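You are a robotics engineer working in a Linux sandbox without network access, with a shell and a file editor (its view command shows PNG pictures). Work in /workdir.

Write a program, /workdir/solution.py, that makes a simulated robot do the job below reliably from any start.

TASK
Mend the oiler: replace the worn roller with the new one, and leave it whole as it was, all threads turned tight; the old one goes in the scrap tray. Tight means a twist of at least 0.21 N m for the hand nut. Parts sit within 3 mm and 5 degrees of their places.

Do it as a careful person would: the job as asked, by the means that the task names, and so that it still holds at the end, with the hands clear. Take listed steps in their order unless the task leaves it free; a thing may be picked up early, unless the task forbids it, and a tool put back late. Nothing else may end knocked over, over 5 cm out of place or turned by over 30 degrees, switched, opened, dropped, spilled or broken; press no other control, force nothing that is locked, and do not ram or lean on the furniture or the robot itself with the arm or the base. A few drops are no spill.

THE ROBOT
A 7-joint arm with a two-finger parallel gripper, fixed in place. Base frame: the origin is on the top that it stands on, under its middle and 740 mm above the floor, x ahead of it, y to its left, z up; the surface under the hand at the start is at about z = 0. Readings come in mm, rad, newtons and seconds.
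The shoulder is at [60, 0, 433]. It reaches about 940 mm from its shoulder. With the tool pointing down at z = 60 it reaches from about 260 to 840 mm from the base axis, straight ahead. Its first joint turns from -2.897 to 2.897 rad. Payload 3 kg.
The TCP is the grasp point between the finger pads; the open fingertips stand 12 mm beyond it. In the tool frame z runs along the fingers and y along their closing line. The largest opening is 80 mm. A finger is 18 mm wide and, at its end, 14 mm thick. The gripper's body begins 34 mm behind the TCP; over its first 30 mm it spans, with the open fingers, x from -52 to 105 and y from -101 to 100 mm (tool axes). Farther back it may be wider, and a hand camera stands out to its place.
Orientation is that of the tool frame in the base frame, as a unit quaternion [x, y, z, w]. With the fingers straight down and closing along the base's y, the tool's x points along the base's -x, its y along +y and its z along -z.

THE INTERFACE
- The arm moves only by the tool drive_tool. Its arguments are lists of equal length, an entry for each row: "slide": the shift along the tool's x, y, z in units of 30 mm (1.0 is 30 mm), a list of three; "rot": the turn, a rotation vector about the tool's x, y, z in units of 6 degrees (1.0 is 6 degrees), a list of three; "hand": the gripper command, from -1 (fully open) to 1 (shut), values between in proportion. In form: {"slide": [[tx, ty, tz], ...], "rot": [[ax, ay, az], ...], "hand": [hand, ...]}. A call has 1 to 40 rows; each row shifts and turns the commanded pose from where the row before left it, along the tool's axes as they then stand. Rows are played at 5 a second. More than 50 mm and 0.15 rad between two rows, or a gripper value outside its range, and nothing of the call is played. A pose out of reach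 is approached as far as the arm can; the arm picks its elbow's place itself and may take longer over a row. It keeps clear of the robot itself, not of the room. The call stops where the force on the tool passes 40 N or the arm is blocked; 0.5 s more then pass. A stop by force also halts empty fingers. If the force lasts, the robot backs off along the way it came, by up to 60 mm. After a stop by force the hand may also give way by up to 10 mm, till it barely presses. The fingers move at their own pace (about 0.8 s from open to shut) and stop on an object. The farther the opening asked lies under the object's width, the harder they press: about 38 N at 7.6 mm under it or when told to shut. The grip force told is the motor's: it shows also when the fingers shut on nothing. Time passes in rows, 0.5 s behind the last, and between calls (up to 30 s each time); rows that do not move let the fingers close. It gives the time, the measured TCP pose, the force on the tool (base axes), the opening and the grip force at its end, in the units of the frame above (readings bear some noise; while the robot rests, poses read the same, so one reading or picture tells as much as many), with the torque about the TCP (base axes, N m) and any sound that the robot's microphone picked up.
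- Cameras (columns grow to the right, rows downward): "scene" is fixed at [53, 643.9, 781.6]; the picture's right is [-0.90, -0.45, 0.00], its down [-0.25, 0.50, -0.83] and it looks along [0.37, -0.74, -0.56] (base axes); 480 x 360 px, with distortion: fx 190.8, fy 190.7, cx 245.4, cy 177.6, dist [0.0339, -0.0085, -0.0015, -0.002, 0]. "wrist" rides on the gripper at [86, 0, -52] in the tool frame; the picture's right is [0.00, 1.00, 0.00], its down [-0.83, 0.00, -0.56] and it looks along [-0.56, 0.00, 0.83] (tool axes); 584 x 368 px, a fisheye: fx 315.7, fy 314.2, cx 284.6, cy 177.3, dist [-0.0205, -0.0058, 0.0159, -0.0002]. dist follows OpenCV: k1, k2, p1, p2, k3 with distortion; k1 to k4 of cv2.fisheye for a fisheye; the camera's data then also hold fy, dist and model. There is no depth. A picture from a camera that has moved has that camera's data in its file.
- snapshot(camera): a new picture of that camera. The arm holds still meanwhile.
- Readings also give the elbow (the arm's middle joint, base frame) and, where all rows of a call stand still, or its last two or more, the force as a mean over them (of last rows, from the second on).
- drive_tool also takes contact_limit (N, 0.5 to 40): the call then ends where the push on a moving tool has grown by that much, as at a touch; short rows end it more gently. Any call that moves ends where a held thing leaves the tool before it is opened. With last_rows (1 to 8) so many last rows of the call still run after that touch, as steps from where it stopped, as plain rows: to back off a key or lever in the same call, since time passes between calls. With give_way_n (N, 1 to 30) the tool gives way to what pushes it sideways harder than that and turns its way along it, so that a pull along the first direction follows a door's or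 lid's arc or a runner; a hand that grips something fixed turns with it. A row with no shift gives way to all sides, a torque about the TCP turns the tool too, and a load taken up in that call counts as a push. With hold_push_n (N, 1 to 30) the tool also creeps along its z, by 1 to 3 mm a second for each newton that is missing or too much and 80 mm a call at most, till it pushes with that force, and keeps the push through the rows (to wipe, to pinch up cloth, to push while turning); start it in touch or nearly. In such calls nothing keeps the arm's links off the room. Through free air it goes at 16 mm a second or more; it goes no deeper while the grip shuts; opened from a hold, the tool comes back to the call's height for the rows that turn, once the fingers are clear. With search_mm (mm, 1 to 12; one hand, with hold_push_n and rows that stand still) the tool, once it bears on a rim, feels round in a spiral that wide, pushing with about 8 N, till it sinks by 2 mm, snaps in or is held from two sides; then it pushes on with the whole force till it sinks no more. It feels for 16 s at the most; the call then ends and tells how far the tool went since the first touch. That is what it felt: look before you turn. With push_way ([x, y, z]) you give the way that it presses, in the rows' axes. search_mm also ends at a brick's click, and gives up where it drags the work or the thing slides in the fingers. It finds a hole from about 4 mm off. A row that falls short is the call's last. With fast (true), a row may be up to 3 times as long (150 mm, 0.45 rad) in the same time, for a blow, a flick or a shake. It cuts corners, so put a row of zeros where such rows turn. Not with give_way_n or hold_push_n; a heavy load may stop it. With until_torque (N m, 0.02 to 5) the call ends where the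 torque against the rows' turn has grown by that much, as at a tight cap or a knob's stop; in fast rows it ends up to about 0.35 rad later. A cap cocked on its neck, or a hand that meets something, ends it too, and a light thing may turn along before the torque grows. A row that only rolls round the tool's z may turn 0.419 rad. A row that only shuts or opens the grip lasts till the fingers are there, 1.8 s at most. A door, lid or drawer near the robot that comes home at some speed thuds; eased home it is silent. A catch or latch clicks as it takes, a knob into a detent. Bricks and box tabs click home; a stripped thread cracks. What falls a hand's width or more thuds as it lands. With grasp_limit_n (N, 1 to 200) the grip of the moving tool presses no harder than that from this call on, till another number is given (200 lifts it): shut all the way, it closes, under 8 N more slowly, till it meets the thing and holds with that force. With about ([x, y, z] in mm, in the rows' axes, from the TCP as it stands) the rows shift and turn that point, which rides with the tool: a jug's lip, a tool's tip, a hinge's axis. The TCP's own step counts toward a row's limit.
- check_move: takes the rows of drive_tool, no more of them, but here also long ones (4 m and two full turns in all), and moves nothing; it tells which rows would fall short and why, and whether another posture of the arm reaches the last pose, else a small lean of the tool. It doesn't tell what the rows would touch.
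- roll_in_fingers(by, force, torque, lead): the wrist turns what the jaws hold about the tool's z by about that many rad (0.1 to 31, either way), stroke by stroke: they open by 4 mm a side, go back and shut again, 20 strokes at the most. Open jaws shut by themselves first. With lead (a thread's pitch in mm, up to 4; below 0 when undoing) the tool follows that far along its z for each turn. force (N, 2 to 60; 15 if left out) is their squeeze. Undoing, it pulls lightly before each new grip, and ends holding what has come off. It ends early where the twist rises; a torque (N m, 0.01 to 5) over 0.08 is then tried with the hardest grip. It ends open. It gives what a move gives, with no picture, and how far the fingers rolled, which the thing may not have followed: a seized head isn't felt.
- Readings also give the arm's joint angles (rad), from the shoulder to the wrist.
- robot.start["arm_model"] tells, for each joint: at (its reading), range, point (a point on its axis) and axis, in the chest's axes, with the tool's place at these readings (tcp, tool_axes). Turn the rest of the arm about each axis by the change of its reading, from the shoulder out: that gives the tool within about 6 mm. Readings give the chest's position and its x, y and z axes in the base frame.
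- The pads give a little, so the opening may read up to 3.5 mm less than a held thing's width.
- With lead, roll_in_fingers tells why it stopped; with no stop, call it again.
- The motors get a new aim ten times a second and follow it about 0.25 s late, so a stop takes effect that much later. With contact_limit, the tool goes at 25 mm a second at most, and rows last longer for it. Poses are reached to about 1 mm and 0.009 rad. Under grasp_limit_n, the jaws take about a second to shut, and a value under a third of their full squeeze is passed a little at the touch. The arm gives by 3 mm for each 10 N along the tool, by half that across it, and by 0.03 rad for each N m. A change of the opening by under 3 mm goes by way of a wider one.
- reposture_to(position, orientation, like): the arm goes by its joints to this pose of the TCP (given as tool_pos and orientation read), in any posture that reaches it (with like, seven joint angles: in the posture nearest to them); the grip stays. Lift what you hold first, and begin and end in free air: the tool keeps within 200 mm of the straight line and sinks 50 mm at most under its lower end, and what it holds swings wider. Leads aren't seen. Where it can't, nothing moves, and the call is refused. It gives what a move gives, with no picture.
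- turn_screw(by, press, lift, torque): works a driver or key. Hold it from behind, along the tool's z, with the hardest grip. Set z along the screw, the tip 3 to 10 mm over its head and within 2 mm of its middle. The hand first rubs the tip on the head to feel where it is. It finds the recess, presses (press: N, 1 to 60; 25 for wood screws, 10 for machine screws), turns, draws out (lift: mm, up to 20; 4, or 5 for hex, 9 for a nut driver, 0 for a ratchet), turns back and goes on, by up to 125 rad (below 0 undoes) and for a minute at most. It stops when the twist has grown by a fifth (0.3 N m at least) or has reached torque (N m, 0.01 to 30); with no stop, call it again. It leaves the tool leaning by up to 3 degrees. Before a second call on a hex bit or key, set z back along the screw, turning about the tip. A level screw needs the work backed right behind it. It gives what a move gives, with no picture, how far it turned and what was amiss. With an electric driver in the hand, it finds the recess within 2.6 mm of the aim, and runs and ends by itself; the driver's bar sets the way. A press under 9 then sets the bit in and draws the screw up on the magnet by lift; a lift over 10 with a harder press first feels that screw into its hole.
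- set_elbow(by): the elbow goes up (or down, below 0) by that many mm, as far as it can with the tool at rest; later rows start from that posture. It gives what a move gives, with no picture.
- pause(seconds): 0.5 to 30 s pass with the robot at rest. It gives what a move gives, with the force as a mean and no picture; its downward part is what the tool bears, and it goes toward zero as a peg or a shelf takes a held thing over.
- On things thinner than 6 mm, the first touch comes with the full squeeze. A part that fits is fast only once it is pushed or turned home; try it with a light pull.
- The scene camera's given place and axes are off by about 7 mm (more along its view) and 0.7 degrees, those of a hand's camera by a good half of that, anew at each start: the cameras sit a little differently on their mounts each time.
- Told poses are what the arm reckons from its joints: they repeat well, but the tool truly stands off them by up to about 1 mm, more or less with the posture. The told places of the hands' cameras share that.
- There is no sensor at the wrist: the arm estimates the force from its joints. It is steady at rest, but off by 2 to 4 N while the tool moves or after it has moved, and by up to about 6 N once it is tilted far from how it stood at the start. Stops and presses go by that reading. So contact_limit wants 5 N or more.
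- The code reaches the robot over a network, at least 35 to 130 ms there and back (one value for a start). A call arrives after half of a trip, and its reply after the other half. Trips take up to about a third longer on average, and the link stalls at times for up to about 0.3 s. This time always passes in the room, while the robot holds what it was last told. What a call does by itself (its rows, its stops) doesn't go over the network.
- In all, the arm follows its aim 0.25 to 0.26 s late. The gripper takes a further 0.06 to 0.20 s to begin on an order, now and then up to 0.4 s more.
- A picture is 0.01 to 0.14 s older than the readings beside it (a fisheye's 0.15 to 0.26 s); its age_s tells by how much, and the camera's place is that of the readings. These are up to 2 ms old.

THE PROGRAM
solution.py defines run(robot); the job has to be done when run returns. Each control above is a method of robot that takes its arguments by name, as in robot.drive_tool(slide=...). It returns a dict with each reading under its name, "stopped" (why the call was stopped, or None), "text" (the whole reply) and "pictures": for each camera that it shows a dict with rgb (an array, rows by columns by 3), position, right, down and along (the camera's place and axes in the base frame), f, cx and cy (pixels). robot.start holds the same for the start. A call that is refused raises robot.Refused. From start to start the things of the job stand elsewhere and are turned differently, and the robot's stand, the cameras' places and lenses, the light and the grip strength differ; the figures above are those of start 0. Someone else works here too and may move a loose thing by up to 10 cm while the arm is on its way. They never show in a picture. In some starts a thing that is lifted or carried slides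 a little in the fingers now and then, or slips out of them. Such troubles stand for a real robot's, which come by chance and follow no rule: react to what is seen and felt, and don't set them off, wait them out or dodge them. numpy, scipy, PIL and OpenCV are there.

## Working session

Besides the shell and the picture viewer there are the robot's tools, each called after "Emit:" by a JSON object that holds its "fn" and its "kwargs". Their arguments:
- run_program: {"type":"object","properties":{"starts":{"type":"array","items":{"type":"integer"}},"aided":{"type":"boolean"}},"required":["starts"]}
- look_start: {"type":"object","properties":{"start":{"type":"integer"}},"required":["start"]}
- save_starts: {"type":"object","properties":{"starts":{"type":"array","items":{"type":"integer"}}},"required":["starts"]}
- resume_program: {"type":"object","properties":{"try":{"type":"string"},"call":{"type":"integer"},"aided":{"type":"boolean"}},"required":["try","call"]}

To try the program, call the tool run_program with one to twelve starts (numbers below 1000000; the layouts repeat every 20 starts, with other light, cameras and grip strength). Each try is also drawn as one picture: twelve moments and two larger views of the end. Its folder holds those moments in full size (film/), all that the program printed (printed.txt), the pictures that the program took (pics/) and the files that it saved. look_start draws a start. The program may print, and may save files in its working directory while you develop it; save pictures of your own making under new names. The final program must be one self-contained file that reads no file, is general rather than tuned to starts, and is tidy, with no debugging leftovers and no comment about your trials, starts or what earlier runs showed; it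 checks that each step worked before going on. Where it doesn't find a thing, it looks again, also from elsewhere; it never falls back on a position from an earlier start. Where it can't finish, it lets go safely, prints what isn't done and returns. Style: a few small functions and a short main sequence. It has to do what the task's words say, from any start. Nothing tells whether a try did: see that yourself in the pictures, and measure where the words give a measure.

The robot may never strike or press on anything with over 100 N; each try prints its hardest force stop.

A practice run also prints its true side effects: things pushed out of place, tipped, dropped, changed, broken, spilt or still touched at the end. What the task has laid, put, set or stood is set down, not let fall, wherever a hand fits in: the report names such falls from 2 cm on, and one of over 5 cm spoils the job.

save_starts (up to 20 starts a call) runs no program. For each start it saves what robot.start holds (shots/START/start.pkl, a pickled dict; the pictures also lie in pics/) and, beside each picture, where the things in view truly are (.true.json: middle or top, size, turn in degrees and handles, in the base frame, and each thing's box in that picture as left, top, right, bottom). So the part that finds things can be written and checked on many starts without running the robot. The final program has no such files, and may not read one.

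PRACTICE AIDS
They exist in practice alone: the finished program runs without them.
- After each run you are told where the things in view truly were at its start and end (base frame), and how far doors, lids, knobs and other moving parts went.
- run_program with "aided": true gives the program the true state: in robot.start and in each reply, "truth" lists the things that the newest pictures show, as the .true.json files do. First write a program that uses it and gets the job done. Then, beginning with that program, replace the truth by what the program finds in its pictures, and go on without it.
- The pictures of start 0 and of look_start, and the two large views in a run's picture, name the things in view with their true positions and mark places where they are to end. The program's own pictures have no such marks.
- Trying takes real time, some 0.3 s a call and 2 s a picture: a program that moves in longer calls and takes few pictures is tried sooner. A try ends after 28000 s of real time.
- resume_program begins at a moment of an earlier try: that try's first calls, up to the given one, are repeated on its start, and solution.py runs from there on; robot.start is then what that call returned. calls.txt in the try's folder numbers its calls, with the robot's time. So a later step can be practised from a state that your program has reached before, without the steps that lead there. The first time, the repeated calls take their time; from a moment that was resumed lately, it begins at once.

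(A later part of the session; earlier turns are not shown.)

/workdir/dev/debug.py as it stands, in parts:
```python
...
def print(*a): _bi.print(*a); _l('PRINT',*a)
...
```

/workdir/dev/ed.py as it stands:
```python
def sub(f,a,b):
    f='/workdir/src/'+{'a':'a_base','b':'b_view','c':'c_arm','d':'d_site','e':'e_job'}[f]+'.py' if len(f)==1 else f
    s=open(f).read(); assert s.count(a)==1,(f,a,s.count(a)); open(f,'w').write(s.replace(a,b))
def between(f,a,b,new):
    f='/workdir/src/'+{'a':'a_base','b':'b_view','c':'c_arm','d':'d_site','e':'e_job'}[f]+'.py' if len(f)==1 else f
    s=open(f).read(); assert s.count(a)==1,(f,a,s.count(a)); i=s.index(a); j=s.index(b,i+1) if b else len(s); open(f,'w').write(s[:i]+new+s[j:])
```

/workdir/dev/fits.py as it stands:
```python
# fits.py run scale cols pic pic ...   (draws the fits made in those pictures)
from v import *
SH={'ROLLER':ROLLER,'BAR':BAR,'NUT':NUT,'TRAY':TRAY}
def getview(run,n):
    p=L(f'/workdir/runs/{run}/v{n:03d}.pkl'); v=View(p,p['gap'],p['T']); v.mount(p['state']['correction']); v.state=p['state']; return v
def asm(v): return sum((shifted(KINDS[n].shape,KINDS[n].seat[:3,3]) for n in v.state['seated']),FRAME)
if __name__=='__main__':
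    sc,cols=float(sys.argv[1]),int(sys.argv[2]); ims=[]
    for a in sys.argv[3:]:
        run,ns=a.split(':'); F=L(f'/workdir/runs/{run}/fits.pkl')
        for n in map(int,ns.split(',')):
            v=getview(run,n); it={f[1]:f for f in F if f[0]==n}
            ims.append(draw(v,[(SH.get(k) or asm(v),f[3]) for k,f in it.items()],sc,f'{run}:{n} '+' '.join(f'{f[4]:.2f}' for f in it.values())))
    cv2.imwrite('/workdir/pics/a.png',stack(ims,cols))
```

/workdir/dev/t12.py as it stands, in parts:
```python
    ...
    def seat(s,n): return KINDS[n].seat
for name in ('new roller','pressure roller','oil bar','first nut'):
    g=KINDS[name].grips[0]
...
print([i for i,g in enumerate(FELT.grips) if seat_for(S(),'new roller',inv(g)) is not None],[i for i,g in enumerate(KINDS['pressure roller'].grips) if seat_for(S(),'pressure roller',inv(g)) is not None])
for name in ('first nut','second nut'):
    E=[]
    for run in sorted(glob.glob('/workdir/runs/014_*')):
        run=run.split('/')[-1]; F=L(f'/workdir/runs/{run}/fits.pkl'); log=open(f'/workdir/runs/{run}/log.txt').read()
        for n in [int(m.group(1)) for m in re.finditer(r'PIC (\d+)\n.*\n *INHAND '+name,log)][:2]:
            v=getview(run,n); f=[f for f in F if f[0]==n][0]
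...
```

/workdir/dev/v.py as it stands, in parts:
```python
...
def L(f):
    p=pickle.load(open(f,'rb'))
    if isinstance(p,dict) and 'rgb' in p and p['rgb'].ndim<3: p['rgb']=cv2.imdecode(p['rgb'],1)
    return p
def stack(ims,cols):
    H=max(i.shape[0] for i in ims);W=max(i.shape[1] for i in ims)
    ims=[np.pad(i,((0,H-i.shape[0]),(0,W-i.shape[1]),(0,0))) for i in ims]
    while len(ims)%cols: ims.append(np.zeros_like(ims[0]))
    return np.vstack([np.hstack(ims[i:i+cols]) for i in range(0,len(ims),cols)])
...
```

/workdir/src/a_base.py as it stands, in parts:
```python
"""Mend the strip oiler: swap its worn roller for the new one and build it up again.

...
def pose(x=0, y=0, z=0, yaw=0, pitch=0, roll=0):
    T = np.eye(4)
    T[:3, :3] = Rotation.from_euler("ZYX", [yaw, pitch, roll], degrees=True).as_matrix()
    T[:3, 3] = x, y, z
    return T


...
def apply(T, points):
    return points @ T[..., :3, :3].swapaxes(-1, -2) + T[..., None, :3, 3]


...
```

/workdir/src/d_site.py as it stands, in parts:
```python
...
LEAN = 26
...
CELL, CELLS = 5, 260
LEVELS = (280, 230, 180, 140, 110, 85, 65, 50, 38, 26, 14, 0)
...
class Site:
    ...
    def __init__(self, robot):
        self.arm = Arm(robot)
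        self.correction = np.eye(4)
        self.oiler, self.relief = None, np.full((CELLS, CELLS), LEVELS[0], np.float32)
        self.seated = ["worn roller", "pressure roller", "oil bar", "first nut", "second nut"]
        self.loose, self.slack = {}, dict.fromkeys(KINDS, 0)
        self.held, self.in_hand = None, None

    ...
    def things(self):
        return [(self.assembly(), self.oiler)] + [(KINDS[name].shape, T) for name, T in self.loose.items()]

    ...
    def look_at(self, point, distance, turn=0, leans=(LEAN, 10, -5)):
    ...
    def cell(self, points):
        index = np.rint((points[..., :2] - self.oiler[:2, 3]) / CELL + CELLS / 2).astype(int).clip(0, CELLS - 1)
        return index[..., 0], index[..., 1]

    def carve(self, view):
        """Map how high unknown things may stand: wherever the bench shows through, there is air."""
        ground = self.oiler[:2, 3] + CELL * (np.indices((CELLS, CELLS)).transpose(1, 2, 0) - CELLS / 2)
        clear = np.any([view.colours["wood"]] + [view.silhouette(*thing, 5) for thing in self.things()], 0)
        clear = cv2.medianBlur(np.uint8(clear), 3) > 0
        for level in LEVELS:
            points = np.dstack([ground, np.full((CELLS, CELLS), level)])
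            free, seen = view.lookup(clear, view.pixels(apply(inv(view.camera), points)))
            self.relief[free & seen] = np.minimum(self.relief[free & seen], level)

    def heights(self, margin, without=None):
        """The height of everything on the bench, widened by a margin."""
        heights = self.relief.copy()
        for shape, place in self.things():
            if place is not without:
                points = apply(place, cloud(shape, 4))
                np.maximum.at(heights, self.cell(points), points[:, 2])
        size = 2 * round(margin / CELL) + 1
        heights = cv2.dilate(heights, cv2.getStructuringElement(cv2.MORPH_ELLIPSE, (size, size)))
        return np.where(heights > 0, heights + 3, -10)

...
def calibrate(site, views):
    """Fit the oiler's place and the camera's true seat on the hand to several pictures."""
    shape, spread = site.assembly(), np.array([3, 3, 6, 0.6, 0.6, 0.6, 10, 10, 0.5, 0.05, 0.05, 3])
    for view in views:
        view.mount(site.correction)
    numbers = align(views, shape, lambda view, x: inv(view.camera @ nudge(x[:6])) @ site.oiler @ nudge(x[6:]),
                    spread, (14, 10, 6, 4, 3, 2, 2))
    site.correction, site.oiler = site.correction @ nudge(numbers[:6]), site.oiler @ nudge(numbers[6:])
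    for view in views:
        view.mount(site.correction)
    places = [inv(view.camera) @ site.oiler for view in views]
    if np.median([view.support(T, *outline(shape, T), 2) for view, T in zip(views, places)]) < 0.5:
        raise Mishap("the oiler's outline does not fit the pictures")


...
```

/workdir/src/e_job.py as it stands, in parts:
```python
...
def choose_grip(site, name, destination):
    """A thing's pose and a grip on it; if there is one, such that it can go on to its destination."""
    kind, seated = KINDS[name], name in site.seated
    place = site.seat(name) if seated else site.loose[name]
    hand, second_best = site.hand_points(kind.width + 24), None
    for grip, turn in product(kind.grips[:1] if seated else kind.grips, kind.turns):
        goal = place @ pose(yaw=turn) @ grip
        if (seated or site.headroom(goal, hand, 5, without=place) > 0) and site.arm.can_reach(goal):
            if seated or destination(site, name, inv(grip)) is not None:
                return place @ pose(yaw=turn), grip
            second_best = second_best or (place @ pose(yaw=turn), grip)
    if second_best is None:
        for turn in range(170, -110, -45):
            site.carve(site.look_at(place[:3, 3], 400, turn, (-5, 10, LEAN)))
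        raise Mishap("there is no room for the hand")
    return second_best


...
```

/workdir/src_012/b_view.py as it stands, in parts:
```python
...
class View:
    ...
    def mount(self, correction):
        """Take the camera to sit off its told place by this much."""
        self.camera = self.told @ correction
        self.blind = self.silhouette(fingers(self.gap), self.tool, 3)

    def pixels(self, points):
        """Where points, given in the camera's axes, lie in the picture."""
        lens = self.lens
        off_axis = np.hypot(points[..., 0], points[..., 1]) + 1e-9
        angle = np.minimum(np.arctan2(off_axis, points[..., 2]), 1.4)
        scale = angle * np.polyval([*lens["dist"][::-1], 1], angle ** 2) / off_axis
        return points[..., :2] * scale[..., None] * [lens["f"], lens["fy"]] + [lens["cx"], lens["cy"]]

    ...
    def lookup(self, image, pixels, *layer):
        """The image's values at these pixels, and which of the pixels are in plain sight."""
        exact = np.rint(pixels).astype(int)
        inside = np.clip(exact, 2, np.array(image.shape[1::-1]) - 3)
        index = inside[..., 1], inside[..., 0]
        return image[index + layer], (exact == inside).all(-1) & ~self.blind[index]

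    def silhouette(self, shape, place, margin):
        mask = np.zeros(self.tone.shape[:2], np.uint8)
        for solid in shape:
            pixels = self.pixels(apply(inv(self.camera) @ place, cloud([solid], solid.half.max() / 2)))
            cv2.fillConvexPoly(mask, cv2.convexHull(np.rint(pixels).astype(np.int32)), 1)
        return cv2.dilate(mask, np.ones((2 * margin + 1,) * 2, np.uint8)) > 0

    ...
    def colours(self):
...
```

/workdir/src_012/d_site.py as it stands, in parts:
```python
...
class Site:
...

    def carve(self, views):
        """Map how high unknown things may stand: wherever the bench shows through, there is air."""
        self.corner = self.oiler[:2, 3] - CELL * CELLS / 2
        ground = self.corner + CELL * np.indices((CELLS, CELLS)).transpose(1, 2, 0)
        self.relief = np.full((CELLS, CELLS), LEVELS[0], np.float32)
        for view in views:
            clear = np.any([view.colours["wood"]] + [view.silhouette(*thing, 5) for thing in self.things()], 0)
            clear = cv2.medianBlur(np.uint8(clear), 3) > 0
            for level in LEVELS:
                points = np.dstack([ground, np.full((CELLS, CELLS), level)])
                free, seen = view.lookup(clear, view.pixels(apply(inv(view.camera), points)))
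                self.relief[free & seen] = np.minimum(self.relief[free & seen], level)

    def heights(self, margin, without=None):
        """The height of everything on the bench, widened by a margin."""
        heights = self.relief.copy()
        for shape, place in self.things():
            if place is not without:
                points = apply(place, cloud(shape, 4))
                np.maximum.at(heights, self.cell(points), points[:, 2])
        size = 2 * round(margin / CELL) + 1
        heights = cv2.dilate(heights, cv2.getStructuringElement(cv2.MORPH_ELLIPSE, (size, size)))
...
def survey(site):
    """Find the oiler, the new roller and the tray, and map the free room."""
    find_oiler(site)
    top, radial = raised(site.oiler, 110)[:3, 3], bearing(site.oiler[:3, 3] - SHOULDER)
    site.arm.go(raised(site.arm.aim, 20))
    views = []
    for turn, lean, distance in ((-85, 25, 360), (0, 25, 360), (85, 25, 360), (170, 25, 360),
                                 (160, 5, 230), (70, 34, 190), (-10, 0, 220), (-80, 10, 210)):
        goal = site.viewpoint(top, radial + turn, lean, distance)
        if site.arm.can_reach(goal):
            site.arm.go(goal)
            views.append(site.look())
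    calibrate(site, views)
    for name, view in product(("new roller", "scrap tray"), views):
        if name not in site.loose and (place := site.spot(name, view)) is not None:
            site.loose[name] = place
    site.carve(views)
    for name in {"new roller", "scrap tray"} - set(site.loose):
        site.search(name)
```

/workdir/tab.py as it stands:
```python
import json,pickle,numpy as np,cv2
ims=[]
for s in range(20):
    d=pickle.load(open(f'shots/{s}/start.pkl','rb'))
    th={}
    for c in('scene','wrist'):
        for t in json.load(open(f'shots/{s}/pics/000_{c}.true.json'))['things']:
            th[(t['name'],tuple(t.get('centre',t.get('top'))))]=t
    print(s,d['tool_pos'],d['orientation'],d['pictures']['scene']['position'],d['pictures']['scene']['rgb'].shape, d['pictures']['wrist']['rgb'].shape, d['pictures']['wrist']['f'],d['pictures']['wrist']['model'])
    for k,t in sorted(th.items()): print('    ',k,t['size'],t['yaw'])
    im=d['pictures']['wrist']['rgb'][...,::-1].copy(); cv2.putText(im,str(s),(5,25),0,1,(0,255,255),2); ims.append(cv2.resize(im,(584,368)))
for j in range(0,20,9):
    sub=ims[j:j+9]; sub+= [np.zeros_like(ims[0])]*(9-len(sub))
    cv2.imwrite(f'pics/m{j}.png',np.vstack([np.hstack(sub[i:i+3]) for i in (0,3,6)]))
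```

View /workdir/runs/015_start0/film.png

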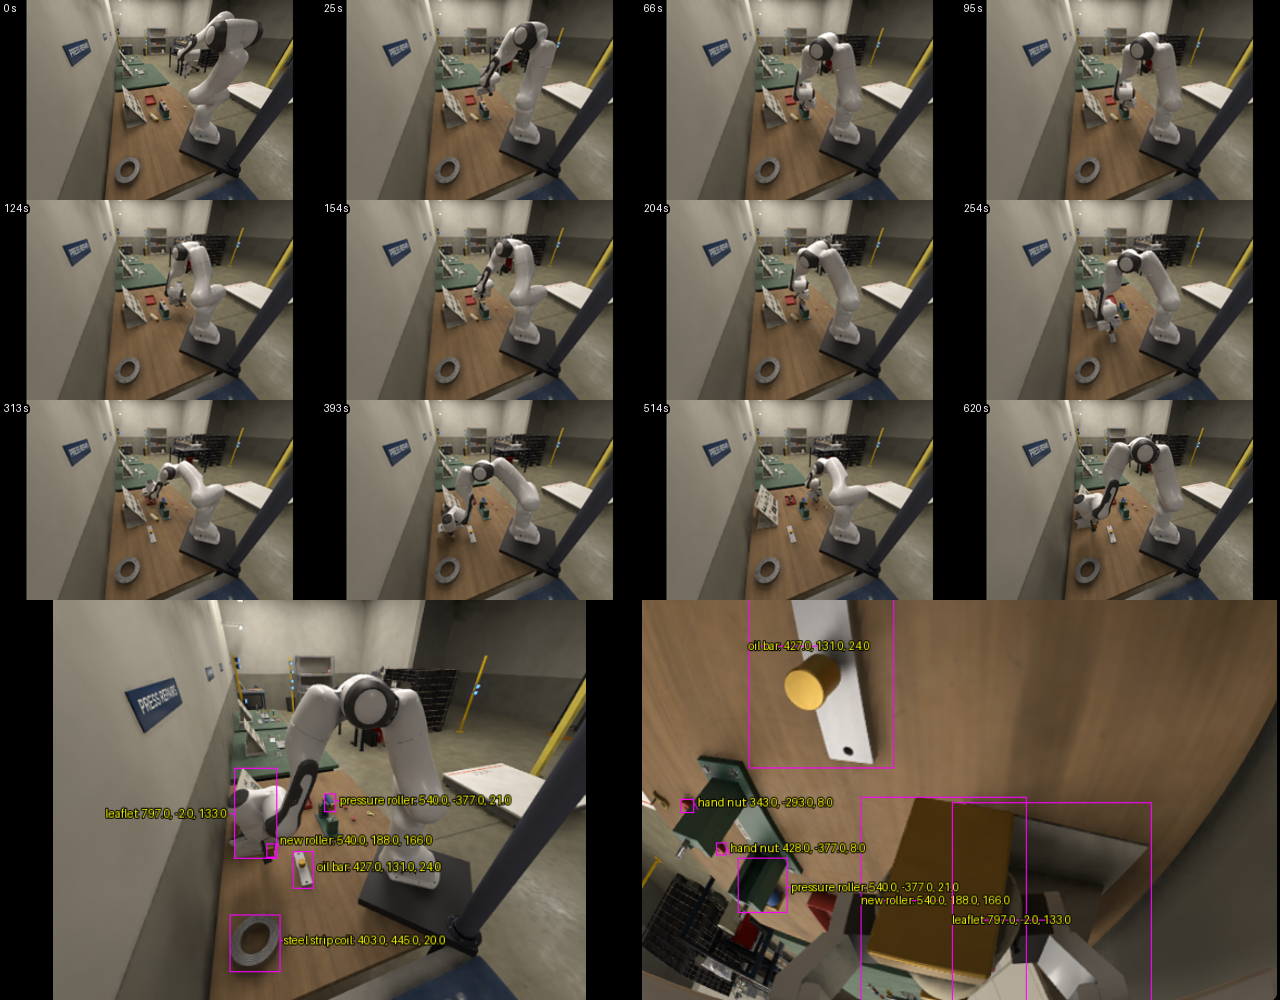

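```bash
cd /workdir && cat > dev/moved.py <<'E'
import sys,pickle,glob,numpy as np
run=sys.argv[1]; last={}
for f in sorted(glob.glob(f'/workdir/runs/{run}/v*.pkl')):
    p=pickle.load(open(f,'rb'))
    for t in p['truth'] or []:
        if any(n in t['name'] for n in sys.argv[2:]):
            c=(t.get('centre'),t.get('yaw'),t.get('tilt'))
            if t['name'] not in last or np.linalg.norm(np.array(c[0])-last[t['name']][0][0])>2: print(f[-7:-4],t['name'],c,'last seen',last.get(t['name'],[0,0])[1])
            last[t['name']]=(c,f[-7:-4])
E
python3 dev/moved.py 015_start0 leaflet; grep -n "PIC\|drive\|==" runs/015_start0/log.txt | tail -32 | cut -c1-130
```

```text
001 leaflet ([758.0, -30.0, 133.0], -40.0, 0) last seen 0
030 leaflet ([764.0, -35.0, 133.0], -41.0, 0) last seen 029
038 leaflet ([796.0, -3.0, 133.0], -52.0, 0) last seen 037
433:       PIC 49
437:== hang_in [] real 783
438: 563.1 #345 drive n2 [433.3, -158.0, 137.9] F [2.3, 0.2, -3.9] Tz 0.14 gap 39.6 37.8   q37 -0.012 0.182 
439: 564.9 #346 drive n6 8 [432.8, -158.1, 126.3] F [1.6, 0.7, -2.9] Tz 0.12 gap 39.6 37.8   q37 -0.01 0.175 
440: 567.9 #347 drive n14 5 [431.3, -155.9, 127.0] F [2.8, 1.4, -3.4] Tz 0.13 gap 39.6 38.5 stopped in row 12: the force on the to
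441: 569.4 #348 drive n5 10 [432.0, -157.9, 124.2] F [0.6, 2.3, -3.7] Tz 0.18 gap 39.6 37.9   q37 -0.007 0.159 
442: 570.4 #349 drive n2 10 [432.4, -158.2, 120.3] F [1.3, 1.8, -5.1] Tz 0.25 gap 39.6 37.7   q37 -0.007 0.157 
443:       PIC 50
447: 575.2 #351 drive n17 10 [432.0, -158.0, 43.5] F [2.8, 0.0, -3.1] Tz 0.25 gap 39.6 37.9 stopped in row 17: the force on the to
448:       PIC 51
462:== recover ['new roller'] real 804
463: 584.7 #353 drive n27 25 [432.3, -158.7, 174.6] F [0.4, 1.3, -3.5] Tz 0.01 gap 39.6 37.8   q37 -0.033 0.192 
464:== enter [] real 814
465:== line_up [] real 814
466: 586.7 #355 drive n7 [424.4, -146.9, 141.1] F [1.5, -1.5, 3.0] Tz 0.18 gap 39.6 38.0   q37 -0.019 0.134 
467:       PIC 52
471:== hang_in [] real 819
472: 589.3 #358 drive n3 [425.4, -146.8, 137.3] F [2.8, 0.4, 6.2] Tz 0.09 gap 39.6 37.6   q37 -0.037 0.213 
473: 591.1 #359 drive n6 8 [424.0, -146.8, 128.1] F [0.4, 0.4, -4.3] Tz -0.07 gap 39.2 35.5 stopped in row 6: the force on the too
474:       PIC 53
487: 596.2 #361 drive n5 25 [424.4, -147.4, 150.2] F [0.1, 1.6, -3.5] Tz 0.02 gap 39.2 35.7   q37 -0.042 0.218 
488:== line_up [] real 834
489: 599.3 #362 drive n12 [429.0, -152.1, 141.6] F [-0.1, 0.7, -2.8] Tz 0.06 gap 39.2 35.5   q37 -0.452 1.545 
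490:       PIC 54
497:== recover ['new roller'] real 839
498: 602.2 #364 drive n7 25 [429.4, -152.5, 174.6] F [0.6, -0.2, -4.6] Tz -0.04 gap 39.2 35.8   q37 -0.408 1.374 
500:== park [] real 842
501: 610.2 #366 drive n36 [516.8, 212.4, 81.9] F [1.9, 1.0, -4.6] Tz 0.04 gap 39.2 35.6   q37 0.002 1.733 
502:       PIC 55
505: 611.7 #368 drive n2 [514.5, 214.4, 76.8] F [1.1, 1.4, -4.6] Tz 0.01 gap 39.2 36.2   q37 -0.002 1.745 
506: 614.3 #369 drive n11 8 [514.1, 213.4, 36.9] F [0.7, 1.0, -3.1] Tz 0.05 gap 39.2 35.8 stopped in row 10: the force on the tool
508: 620.4 #370 drive n28 25 [515.5, 213.9, 175.1] F [0.2, 2.4, -3.8] Tz 0.0 gap 39.2 35.4   q37 0.04 1.632 
```

```bash
cd /workdir && awk '/PIC 29$/{p=1} /PIC 39$/{p=0} p' runs/015_start0/log.txt | grep -v "check:\|q 0.[0-5]" | cut -c1-140; cat > dev/rel.py <<'E'
from v import *
run=sys.argv[1]
rel,org,h=L(f'/workdir/runs/{run}/relief.pkl')
im=cv2.applyColorMap(np.uint8(np.clip(h,0,290)/290*255),cv2.COLORMAP_JET).transpose(1,0,2)[::-1].copy()
im=cv2.resize(im,None,fx=3,fy=3,interpolation=cv2.INTER_NEAREST)
def px(p): return int((p[0]-org[0])/CELL*3),int(CELLS*3-(p[1]-org[1])/CELL*3)
for f in sorted(glob.glob(f'/workdir/runs/{run}/v*.pkl'))[:9]:
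    for t in L(f)['truth'] or []:
        if t.get('centre') and t.get('size'):
            T=pose(*t['centre'],t.get('yaw') or 0); s=np.array(t['size'])/2
            P=apply(T,np.array([[-1,-1,0],[1,-1,0],[1,1,0],[-1,1,0]])*s)
            cv2.polylines(im,[np.array([px(p) for p in P])],True,(255,255,255),1)
cv2.imwrite('/workdir/pics/a.png',im)
E
cd dev; python3 rel.py 015_start0
```

```text
       PIC 29
       locate ROLLER [569.97 214.63  75.62 -44.56   0.02   0.17] moved [-0.1   0.52 -0.32  0.02  0.13  0.65] q 0.7
       INHAND new roller [ -3.68  -0.72  -2.14 -19.07  -0.33  -1.05] oil [-199.5   360.07   75.03    0.54    0.05    0.12] truth [([570.0, 2
 373.4 #224 drive n2 [546.4, 234.7, 78.7] F [0.0, 0.5, -2.3] Tz 0.02 gap 39.6 38.1   q37 0.349 0.145 
 376.5 #225 drive n11 8 [546.3, 234.3, 29.6] F [1.2, 1.8, -2.6] Tz 0.09 gap 39.6 37.8 stopped in row 11: the force on the tool changed by as
 377.4 #226 drive n1 [546.4, 234.2, 29.6] F [0.8, 1.7, 0.8] Tz 0.04 gap 57.7 0.1   q37 0.356 0.084 
 379.2 #227 drive n6 15 [546.6, 234.1, 59.8] F [0.7, 1.1, 1.2] Tz -0.05 gap 57.7 0.1   q37 0.354 0.122 
== take ['new roller'] real 550
 386.9 #230 drive n35 [593.5, 191.0, 96.8] F [-0.2, 1.3, 1.8] Tz 0.03 gap 57.7 0.1   q37 0.182 -0.876 
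 387.9 #231 drive n1 [593.5, 190.9, 96.7] F [-0.1, 1.4, 1.6] Tz 0.08 gap 63.6 0.1   q37 0.182 -0.876 
       PIC 30
       locate ROLLER [568.98 214.6   21.34 134.99  -0.02   0.26] moved [ 0.21  0.71  0.34  0.3  -0.05  0.09] q 0.87
 389.4 #233 drive n2 [592.7, 190.7, 92.5] F [-0.4, 2.7, 2.0] Tz 0.01 gap 63.6 0.0   q37 0.176 -0.869 
 392.7 #234 drive n14 10 [593.5, 191.2, 27.6] F [1.4, 2.0, 2.4] Tz 0.0 gap 63.6 0.0   q37 0.145 -0.757 
 393.9 #235 drive n1 [593.4, 191.0, 27.2] F [1.1, 1.8, 2.2] Tz 0.08 gap 39.6 37.7   q37 0.145 -0.756 
 396.2 #236 drive n9 20 [593.6, 190.5, 73.0] F [-1.3, 0.7, -3.1] Tz -0.05 gap 39.6 37.7   q37 0.178 -0.831 
       PIC 31
       locate ROLLER [569.46 214.59  67.65 135.07  -0.75   0.23] moved [ 0.21 -0.69  1.22  0.35 -0.7   0.16] q 0.66
       INHAND new roller [ 0.1  -0.05  1.13  0.32 -0.71 -0.08] oil [-199.83  359.67   67.07 -179.82   -0.78    0.27] truth [([569.0, 216.0, 
== enter [] real 569
== line_up [] real 569
 405.4 #239 drive n40 [431.5, -156.5, 188.0] F [0.2, 1.3, -3.5] Tz 0.01 gap 39.6 38.1   q37 -0.096 0.169 
 406.6 #240 drive n3 [430.5, -156.2, 143.3] F [1.5, 0.8, -3.2] Tz 0.08 gap 39.6 38.3   q37 -0.054 0.15 
       PIC 32
       locate ROLLER [ 454.24 -179.93  137.26  -45.19    0.99   -0.42] moved [-0.44  0.05 -0.11 -0.48  0.76 -0.16] q 0.79
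       INHAND new roller [-0.34 -0.    1.01 -0.16  0.04 -0.24] oil [ -1.64  -0.35 136.86  -0.08   1.01  -0.46] truth [([454.0, -179.0, 136.0
       locate oiler [ 456.17 -181.44    0.59  -45.16   -0.05   -0.  ] moved [ 0.73 -0.15  0.19 -0.04 -0.02 -0.05] q 0.74
== hang_in [] real 585
 408.7 #243 drive n3 [432.4, -157.8, 138.1] F [2.1, 1.2, -3.3] Tz 0.14 gap 39.6 38.1   q37 -0.052 0.15 
 410.5 #244 drive n6 8 [431.9, -157.5, 126.3] F [1.8, 0.6, -2.7] Tz 0.2 gap 39.6 38.0   q37 -0.047 0.141 
 413.3 #245 drive n13 5 [430.3, -155.5, 127.4] F [2.3, 0.5, -3.1] Tz 0.14 gap 39.6 38.5 stopped in row 11: the force on the tool changed by 
 414.9 #246 drive n5 10 [432.2, -157.5, 123.1] F [0.7, 0.4, -3.4] Tz 0.02 gap 39.6 38.0   q37 -0.044 0.129 
 415.8 #247 drive n2 10 [432.3, -157.8, 119.1] F [1.0, 0.3, -2.9] Tz 0.13 gap 39.6 37.8   q37 -0.044 0.126 
       PIC 33
       locate ROLLER [ 456.05 -181.74  115.21  -45.43   -0.38    0.08] moved [ 0.05 -0.03  1.55 -0.11 -0.36  0.02] q 0.74
       INHAND new roller [-0.28 -0.03  2.57 -0.27 -0.31 -0.22] oil [  0.91  -0.36 114.81  -0.32  -0.36   0.04] truth [([456.0, -181.0, 113.0
   HEIGHT 78.3 part [ 0.91 -0.36 77.81 -0.32 -0.36  0.04]
 420.5 #249 drive n17 10 [431.7, -157.4, 43.3] F [0.9, 1.1, -2.7] Tz 0.12 gap 39.6 37.6 stopped in row 17: the force on the tool changed by 
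       PIC 34
PRINT The new roller: it cannot be made out between the fingers.
== recover ['new roller'] real 609
 429.8 #251 drive n27 25 [432.2, -158.1, 175.2] F [0.3, 1.2, -4.7] Tz -0.07 gap 39.6 37.7   q37 -0.068 0.159 
== enter [] real 617
== line_up [] real 617
 431.4 #253 drive n5 [431.8, -157.1, 141.4] F [1.1, -0.5, -3.9] Tz 0.04 gap 39.6 37.8   q37 -0.058 0.134 
       PIC 35
       locate ROLLER [ 455.65 -180.7   135.63  -45.04    1.02   -0.16] moved [-0.15  0.08 -1.72 -0.09  1.13 -0.02] q 0.77
       INHAND new roller [-0.43  0.05  0.85 -0.36  0.82 -0.23] oil [ -0.1    0.11 135.23   0.07   1.05  -0.2 ] truth [([456.0, -180.0, 134.0
       locate oiler [ 456.07 -180.66    0.56  -44.89   -0.06    0.03] moved [ 0.11  0.33  0.16 -0.01 -0.04  0.22] q 0.7
== hang_in [] real 623
 433.2 #256 drive n2 [432.6, -156.9, 137.6] F [1.3, -0.7, -3.7] Tz 0.03 gap 39.6 37.9   q37 -0.058 0.134 
 435.0 #257 drive n6 8 [432.0, -157.4, 126.7] F [2.2, -1.4, -3.6] Tz 0.12 gap 39.6 38.1   q37 -0.052 0.126 
 437.5 #258 drive n14 5 [430.9, -155.4, 126.2] F [3.6, -1.6, -3.9] Tz 0.08 gap 39.6 38.5 stopped in row 10: the force on the tool changed by
 439.0 #259 drive n5 10 [431.7, -157.9, 123.2] F [0.9, 1.0, -4.1] Tz 0.07 gap 39.6 38.0   q37 -0.054 0.126 
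 440.0 #260 drive n2 10 [431.7, -157.5, 119.3] F [0.4, 0.7, -4.8] Tz 0.09 gap 39.6 38.1   q37 -0.052 0.126 
       PIC 36
       locate ROLLER [ 455.4  -180.86  114.11  -45.15    0.61   -0.16] moved [-0.37  0.16 -0.   -0.    0.58  0.06] q 0.68
       INHAND new roller [-0.79  0.21  0.85 -0.36  1.4  -0.17] oil [ -0.17  -0.2  113.72  -0.04   0.63  -0.2 ] truth [([456.0, -180.0, 113.0
   HEIGHT 77.5 part [-0.17 -0.2  76.72 -0.04  0.63 -0.2 ]
 444.8 #262 drive n17 10 [431.7, -158.2, 43.4] F [0.9, 0.2, -0.5] Tz 0.02 gap 39.6 38.0 stopped in row 17: the force on the tool changed by 
       PIC 37
       INHAND new roller [-39.48  -0.04   6.34   0.01  13.28   0.08] oil [-38.46  -1.11  42.78   0.24  12.41   0.22] truth [([456.0, -181.0,
   HEIGHT 21.3 part [-38.46  -1.11   5.78   0.24  12.41   0.22]
PRINT The new roller: it stuck on the way down.
== recover ['new roller'] real 642
 453.9 #264 drive n27 25 [431.9, -158.1, 174.7] F [0.1, -0.9, -2.9] Tz -0.05 gap 39.6 37.8   q37 -0.079 0.159 
== park [] real 649
 460.8 #266 drive n30 [544.4, 183.9, 78.2] F [3.8, 1.3, -3.7] Tz 0.08 gap 39.6 37.5   q37 0.215 0.909 
       PIC 38
       locate ROLLER [568.62 159.32  79.62 -45.41 -12.18   0.01] moved [ 39.8   -0.21   2.98  -0.13 -12.43  -0.39] q 0.82
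       INHAND new roller [-0.06 -0.2   0.1  -0.15  0.86 -0.3 ] oil [-161.26  320.08   79.05   -0.3   -12.16   -0.03] truth [([568.0, 161.0, 
 463.0 #268 drive n4 [517.4, 211.4, 72.9] F [0.8, -1.2, -2.7] Tz -0.01 gap 39.6 38.5   q37 0.361 0.791 
 466.0 #269 drive n10 8 [516.6, 211.6, 27.1] F [2.4, 0.6, -3.7] Tz 0.05 gap 39.6 38.2 stopped in row 10: the force on the tool changed by as
 466.9 #270 drive n1 [517.5, 210.8, 27.0] F [2.2, 0.5, 0.9] Tz 0.1 gap 57.7 0.0   q37 0.337 0.77 
 468.7 #271 drive n6 15 [517.2, 210.8, 57.3] F [1.5, -0.6, 0.5] Tz -0.01 gap 57.7 0.1   q37 0.349 0.782 
== take ['new roller'] real 665
 476.6 #292 drive n29 [520.0, 207.6, 96.8] F [1.2, 0.9, 1.5] Tz 0.13 gap 57.7 0.0   q37 0.339 -0.672 
 477.5 #293 drive n1 [520.0, 207.5, 96.9] F [1.0, 0.9, 1.5] Tz 0.1 gap 63.6 0.1   q37 0.339 -0.672 
```

View /workdir/pics/a.png

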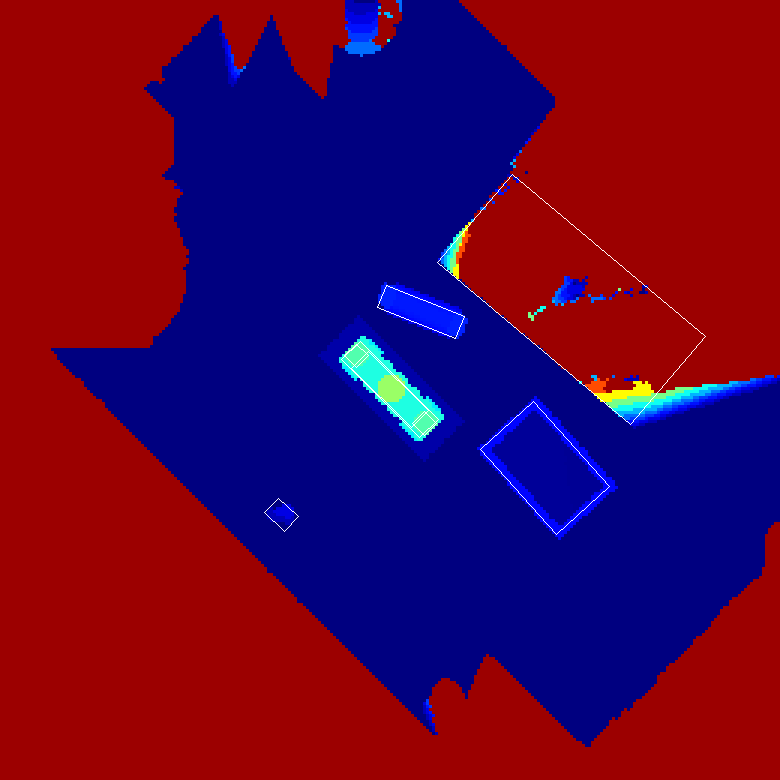

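```bash
cd /workdir && grep -n "PIC\|^==\|MISHAP" runs/015_start0/log.txt | sed -n 1,75p | cut -c1-60 | tr '\n' '|' | sed 's/  */ /g; s/[0-9]*://g' | cut -c1-1800; cat > dev/rel2.py <<'E'
from fits import *
class S(Site):
    def __init__(s): s.relief=np.full((CELLS,CELLS),LEVELS[0],np.float32); s.sightings=[]
def show(site,run,h):
    im=cv2.applyColorMap(np.uint8(np.clip(h,0,290)/290*255),cv2.COLORMAP_JET).transpose(1,0,2)[::-1].copy()
    im=cv2.resize(im,None,fx=2,fy=2,interpolation=cv2.INTER_NEAREST); org=site.oiler[:2,3]-CELL*CELLS/2
    def px(p): return int((p[0]-org[0])/CELL*2),int(CELLS*2-(p[1]-org[1])/CELL*2)
    for f in sorted(glob.glob(f'/workdir/runs/{run}/v*.pkl'))[:9]:
        for t in L(f)['truth'] or []:
            if t.get('centre') and t.get('size'):
                T=pose(*t['centre'],t.get('yaw') or 0); s=np.array(t['size'])/2
                P=apply(T,np.array([[-1,-1,0],[1,-1,0],[1,1,0],[-1,1,0]])*s)
                cv2.polylines(im,[np.array([px(p) for p in P])],True,(255,255,255),1)
    cv2.putText(im,run,(5,20),0,.6,(255,255,255),2)
    return im
def survey_views(run):
    log=open(f'/workdir/runs/{run}/log.txt').read(); pre=log[:log.index('== calibrate')]; import re
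    ns=[int(x) for x in re.findall(r'PIC (\d+)',pre)]; first=int(re.findall(r'PIC (\d+)',pre[:pre.rindex('locate oiler')])[-1])+1
    st=getview(run,ns[-1]+1).state; site=S(); site.oiler,site.seated,site.loose=st['oiler'],["worn roller", "pressure roller", "oil bar", "first nut", "second nut"],{k:T for k,T in st['loose'].items()}
    vs=[getview(run,n) for n in ns if n>=first]
    for v in vs: v.mount(st['correction'])
    return site,vs
if __name__=='__main__':
    run='015_start0'; site,vs=survey_views(run); ims=[]
    for v in vs: site.carve(v)
    ims.append(show(site,run,site.heights(0)))
    for n in range(19,26):
        v=getview(run,n); site.seated,site.loose=v.state['seated'],v.state['loose']; site.carve(v)
    ims.append(show(site,run,site.heights(0)))
    cv2.imwrite('/workdir/pics/a.png',stack(ims,2))
E
cd dev && python3 rel2.py
```

```text
== survey [] real 0|== find_oiler [] real 0| PIC 0| PIC 1| PIC 2| PIC 3| PIC 4| PIC 5| PIC 6| PIC 7| PIC 8|== calibrate [] real 70|== persist ['first nut'] real 77|== unscrew ['first nut'] real 77|== straddle ['first nut'] real 77| PIC 9|== park [] real 202| PIC 10|== persist ['second nut'] real 226|== unscrew ['second nut'] real 226|== straddle ['second nut'] real 226| PIC 11|== park [] real 345| PIC 12|== persist ['oil bar'] real 367|== take ['oil bar'] real 367| PIC 13|== park [] real 380| PIC 14|== persist ['pressure roller'] real 401|== take ['pressure roller'] real 401| PIC 15|== park [] real 415| PIC 16|== persist ['worn roller'] real 430|== take ['worn roller'] real 430| PIC 17| PIC 18|== persist ['new roller'] real 464|== take ['new roller'] real 464| PIC 19| PIC 20| PIC 21| PIC 22| PIC 23| PIC 24| PIC 25|!! MISHAP in take  there is no room for the hand|== recover ['new roller'] real 501| PIC 26|== take ['new roller']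 real 515| PIC 27| PIC 28|== park [] real 532| PIC 29|== take ['new roller'] real 550| PIC 30| PIC 31|== enter [] real 569|== line_up [] real 569| PIC 32|== hang_in [] real 585| PIC 33| PIC 34|== recover ['new roller'] real 609|== enter [] real 617|== line_up [] real 617| PIC 35|== hang_in [] real 623| PIC 36| PIC 37|== recover ['new roller'] real 642|== park [] real 649| PIC 38|== take ['new roller'] real 665|
```

View /workdir/pics/a.png

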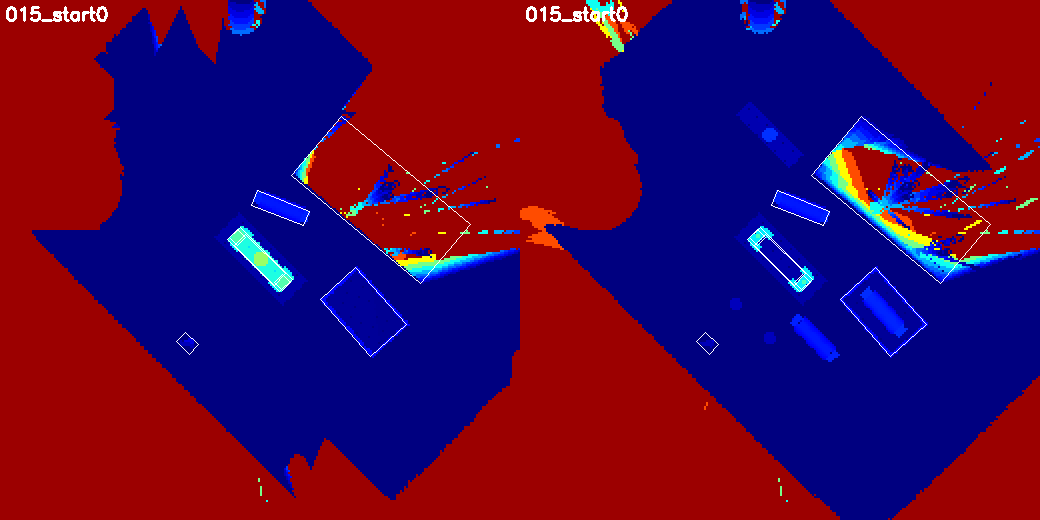

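```bash
cd /workdir/dev && cat > e1.py <<'E'
from ed import *
between('d','    def carve(self, view):','    def heights(','''    def carve(self, views):
        """Map how high unknown things may stand: there is air wherever the bench shows through.

        Bench that most pictures do not show may lie under a roof, and proves nothing.
        """
        ground = self.oiler[:2, 3] + CELL * (np.indices((CELLS, CELLS)).transpose(1, 2, 0) - CELLS / 2)

        def sight(view, level):
            clear = np.any([view.colours["wood"]] + [view.silhouette(*thing, 5) for thing in self.things()], 0)
            points = np.dstack([ground, np.full((CELLS, CELLS), level)])
            return view.lookup(cv2.medianBlur(np.uint8(clear), 3) > 0, view.pixels(apply(inv(view.camera), points)))

        for free, seen in (sight(view, 0) for view in views):
            self.votes += seen * np.where(free, 2, -3)
        for view, level in product(views, LEVELS):
            eye, height = view.camera[:2, 3], view.camera[2, 3]
            behind = eye + (ground - eye) * height / max(1, height - level)
            free = np.all(sight(view, level), 0) & (self.votes[self.cell(behind)] > 0)
            self.relief[free] = np.minimum(self.relief[free], level)

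''')
sub('d','''        self.oiler, self.relief = None, np.full((CELLS, CELLS), LEVELS[0], np.float32)
''','''        self.oiler = None
        self.relief, self.votes = np.full((CELLS, CELLS), LEVELS[0], np.float32), np.zeros((CELLS, CELLS))
''')
sub('d','''    for view in views:
        site.carve(view)
''','''    site.carve(views)
''')
sub('e','''        for turn in range(170, -110, -45):
            site.carve(site.look_at(place[:3, 3], 400, turn, (-5, 10, LEAN)))
''','''        site.carve([site.look_at(place[:3, 3], 400, turn, (-5, 10, LEAN)) for turn in range(170, -110, -45)])
''')
E
python3 e1.py; python3 - <<'E'
import re
s=open('/workdir/dev/rel2.py').read()
s=s.replace("s.sightings=[]","s.votes=np.zeros((CELLS,CELLS))")
s=s[:s.index("if __name__")]+'''if __name__=='__main__':
    ims=[]
    for run in sys.argv[1:]:
        site,vs=survey_views(run); t=time.time(); site.carve(vs); print(time.time()-t)
        ims.append(show(site,run,site.heights(0)))
        if run=='015_start0':
            vs=[getview(run,n) for n in range(19,26)]; site.seated,site.loose=vs[0].state['seated'],vs[0].state['loose']; site.carve(vs)
            ims.append(show(site,run,site.heights(0)))
    cv2.imwrite('/workdir/pics/a.png',stack(ims,4))
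'''
open('/workdir/dev/rel2.py','w').write(s)
E
python3 rel2.py 015_start{0,1,3,4,5,7,8,9,11,13,14} | tr '\n' ' '; python3 tab.py 2>/dev/null | head -24
```

```text
1.9249153137207031 2.0452654361724854 1.9875919818878174 1.8577232360839844 1.8545317649841309 1.3314146995544434 1.7884652614593506 1.7030539512634277 1.5942673683166504 1.1538808345794678 1.1333587169647217 
```

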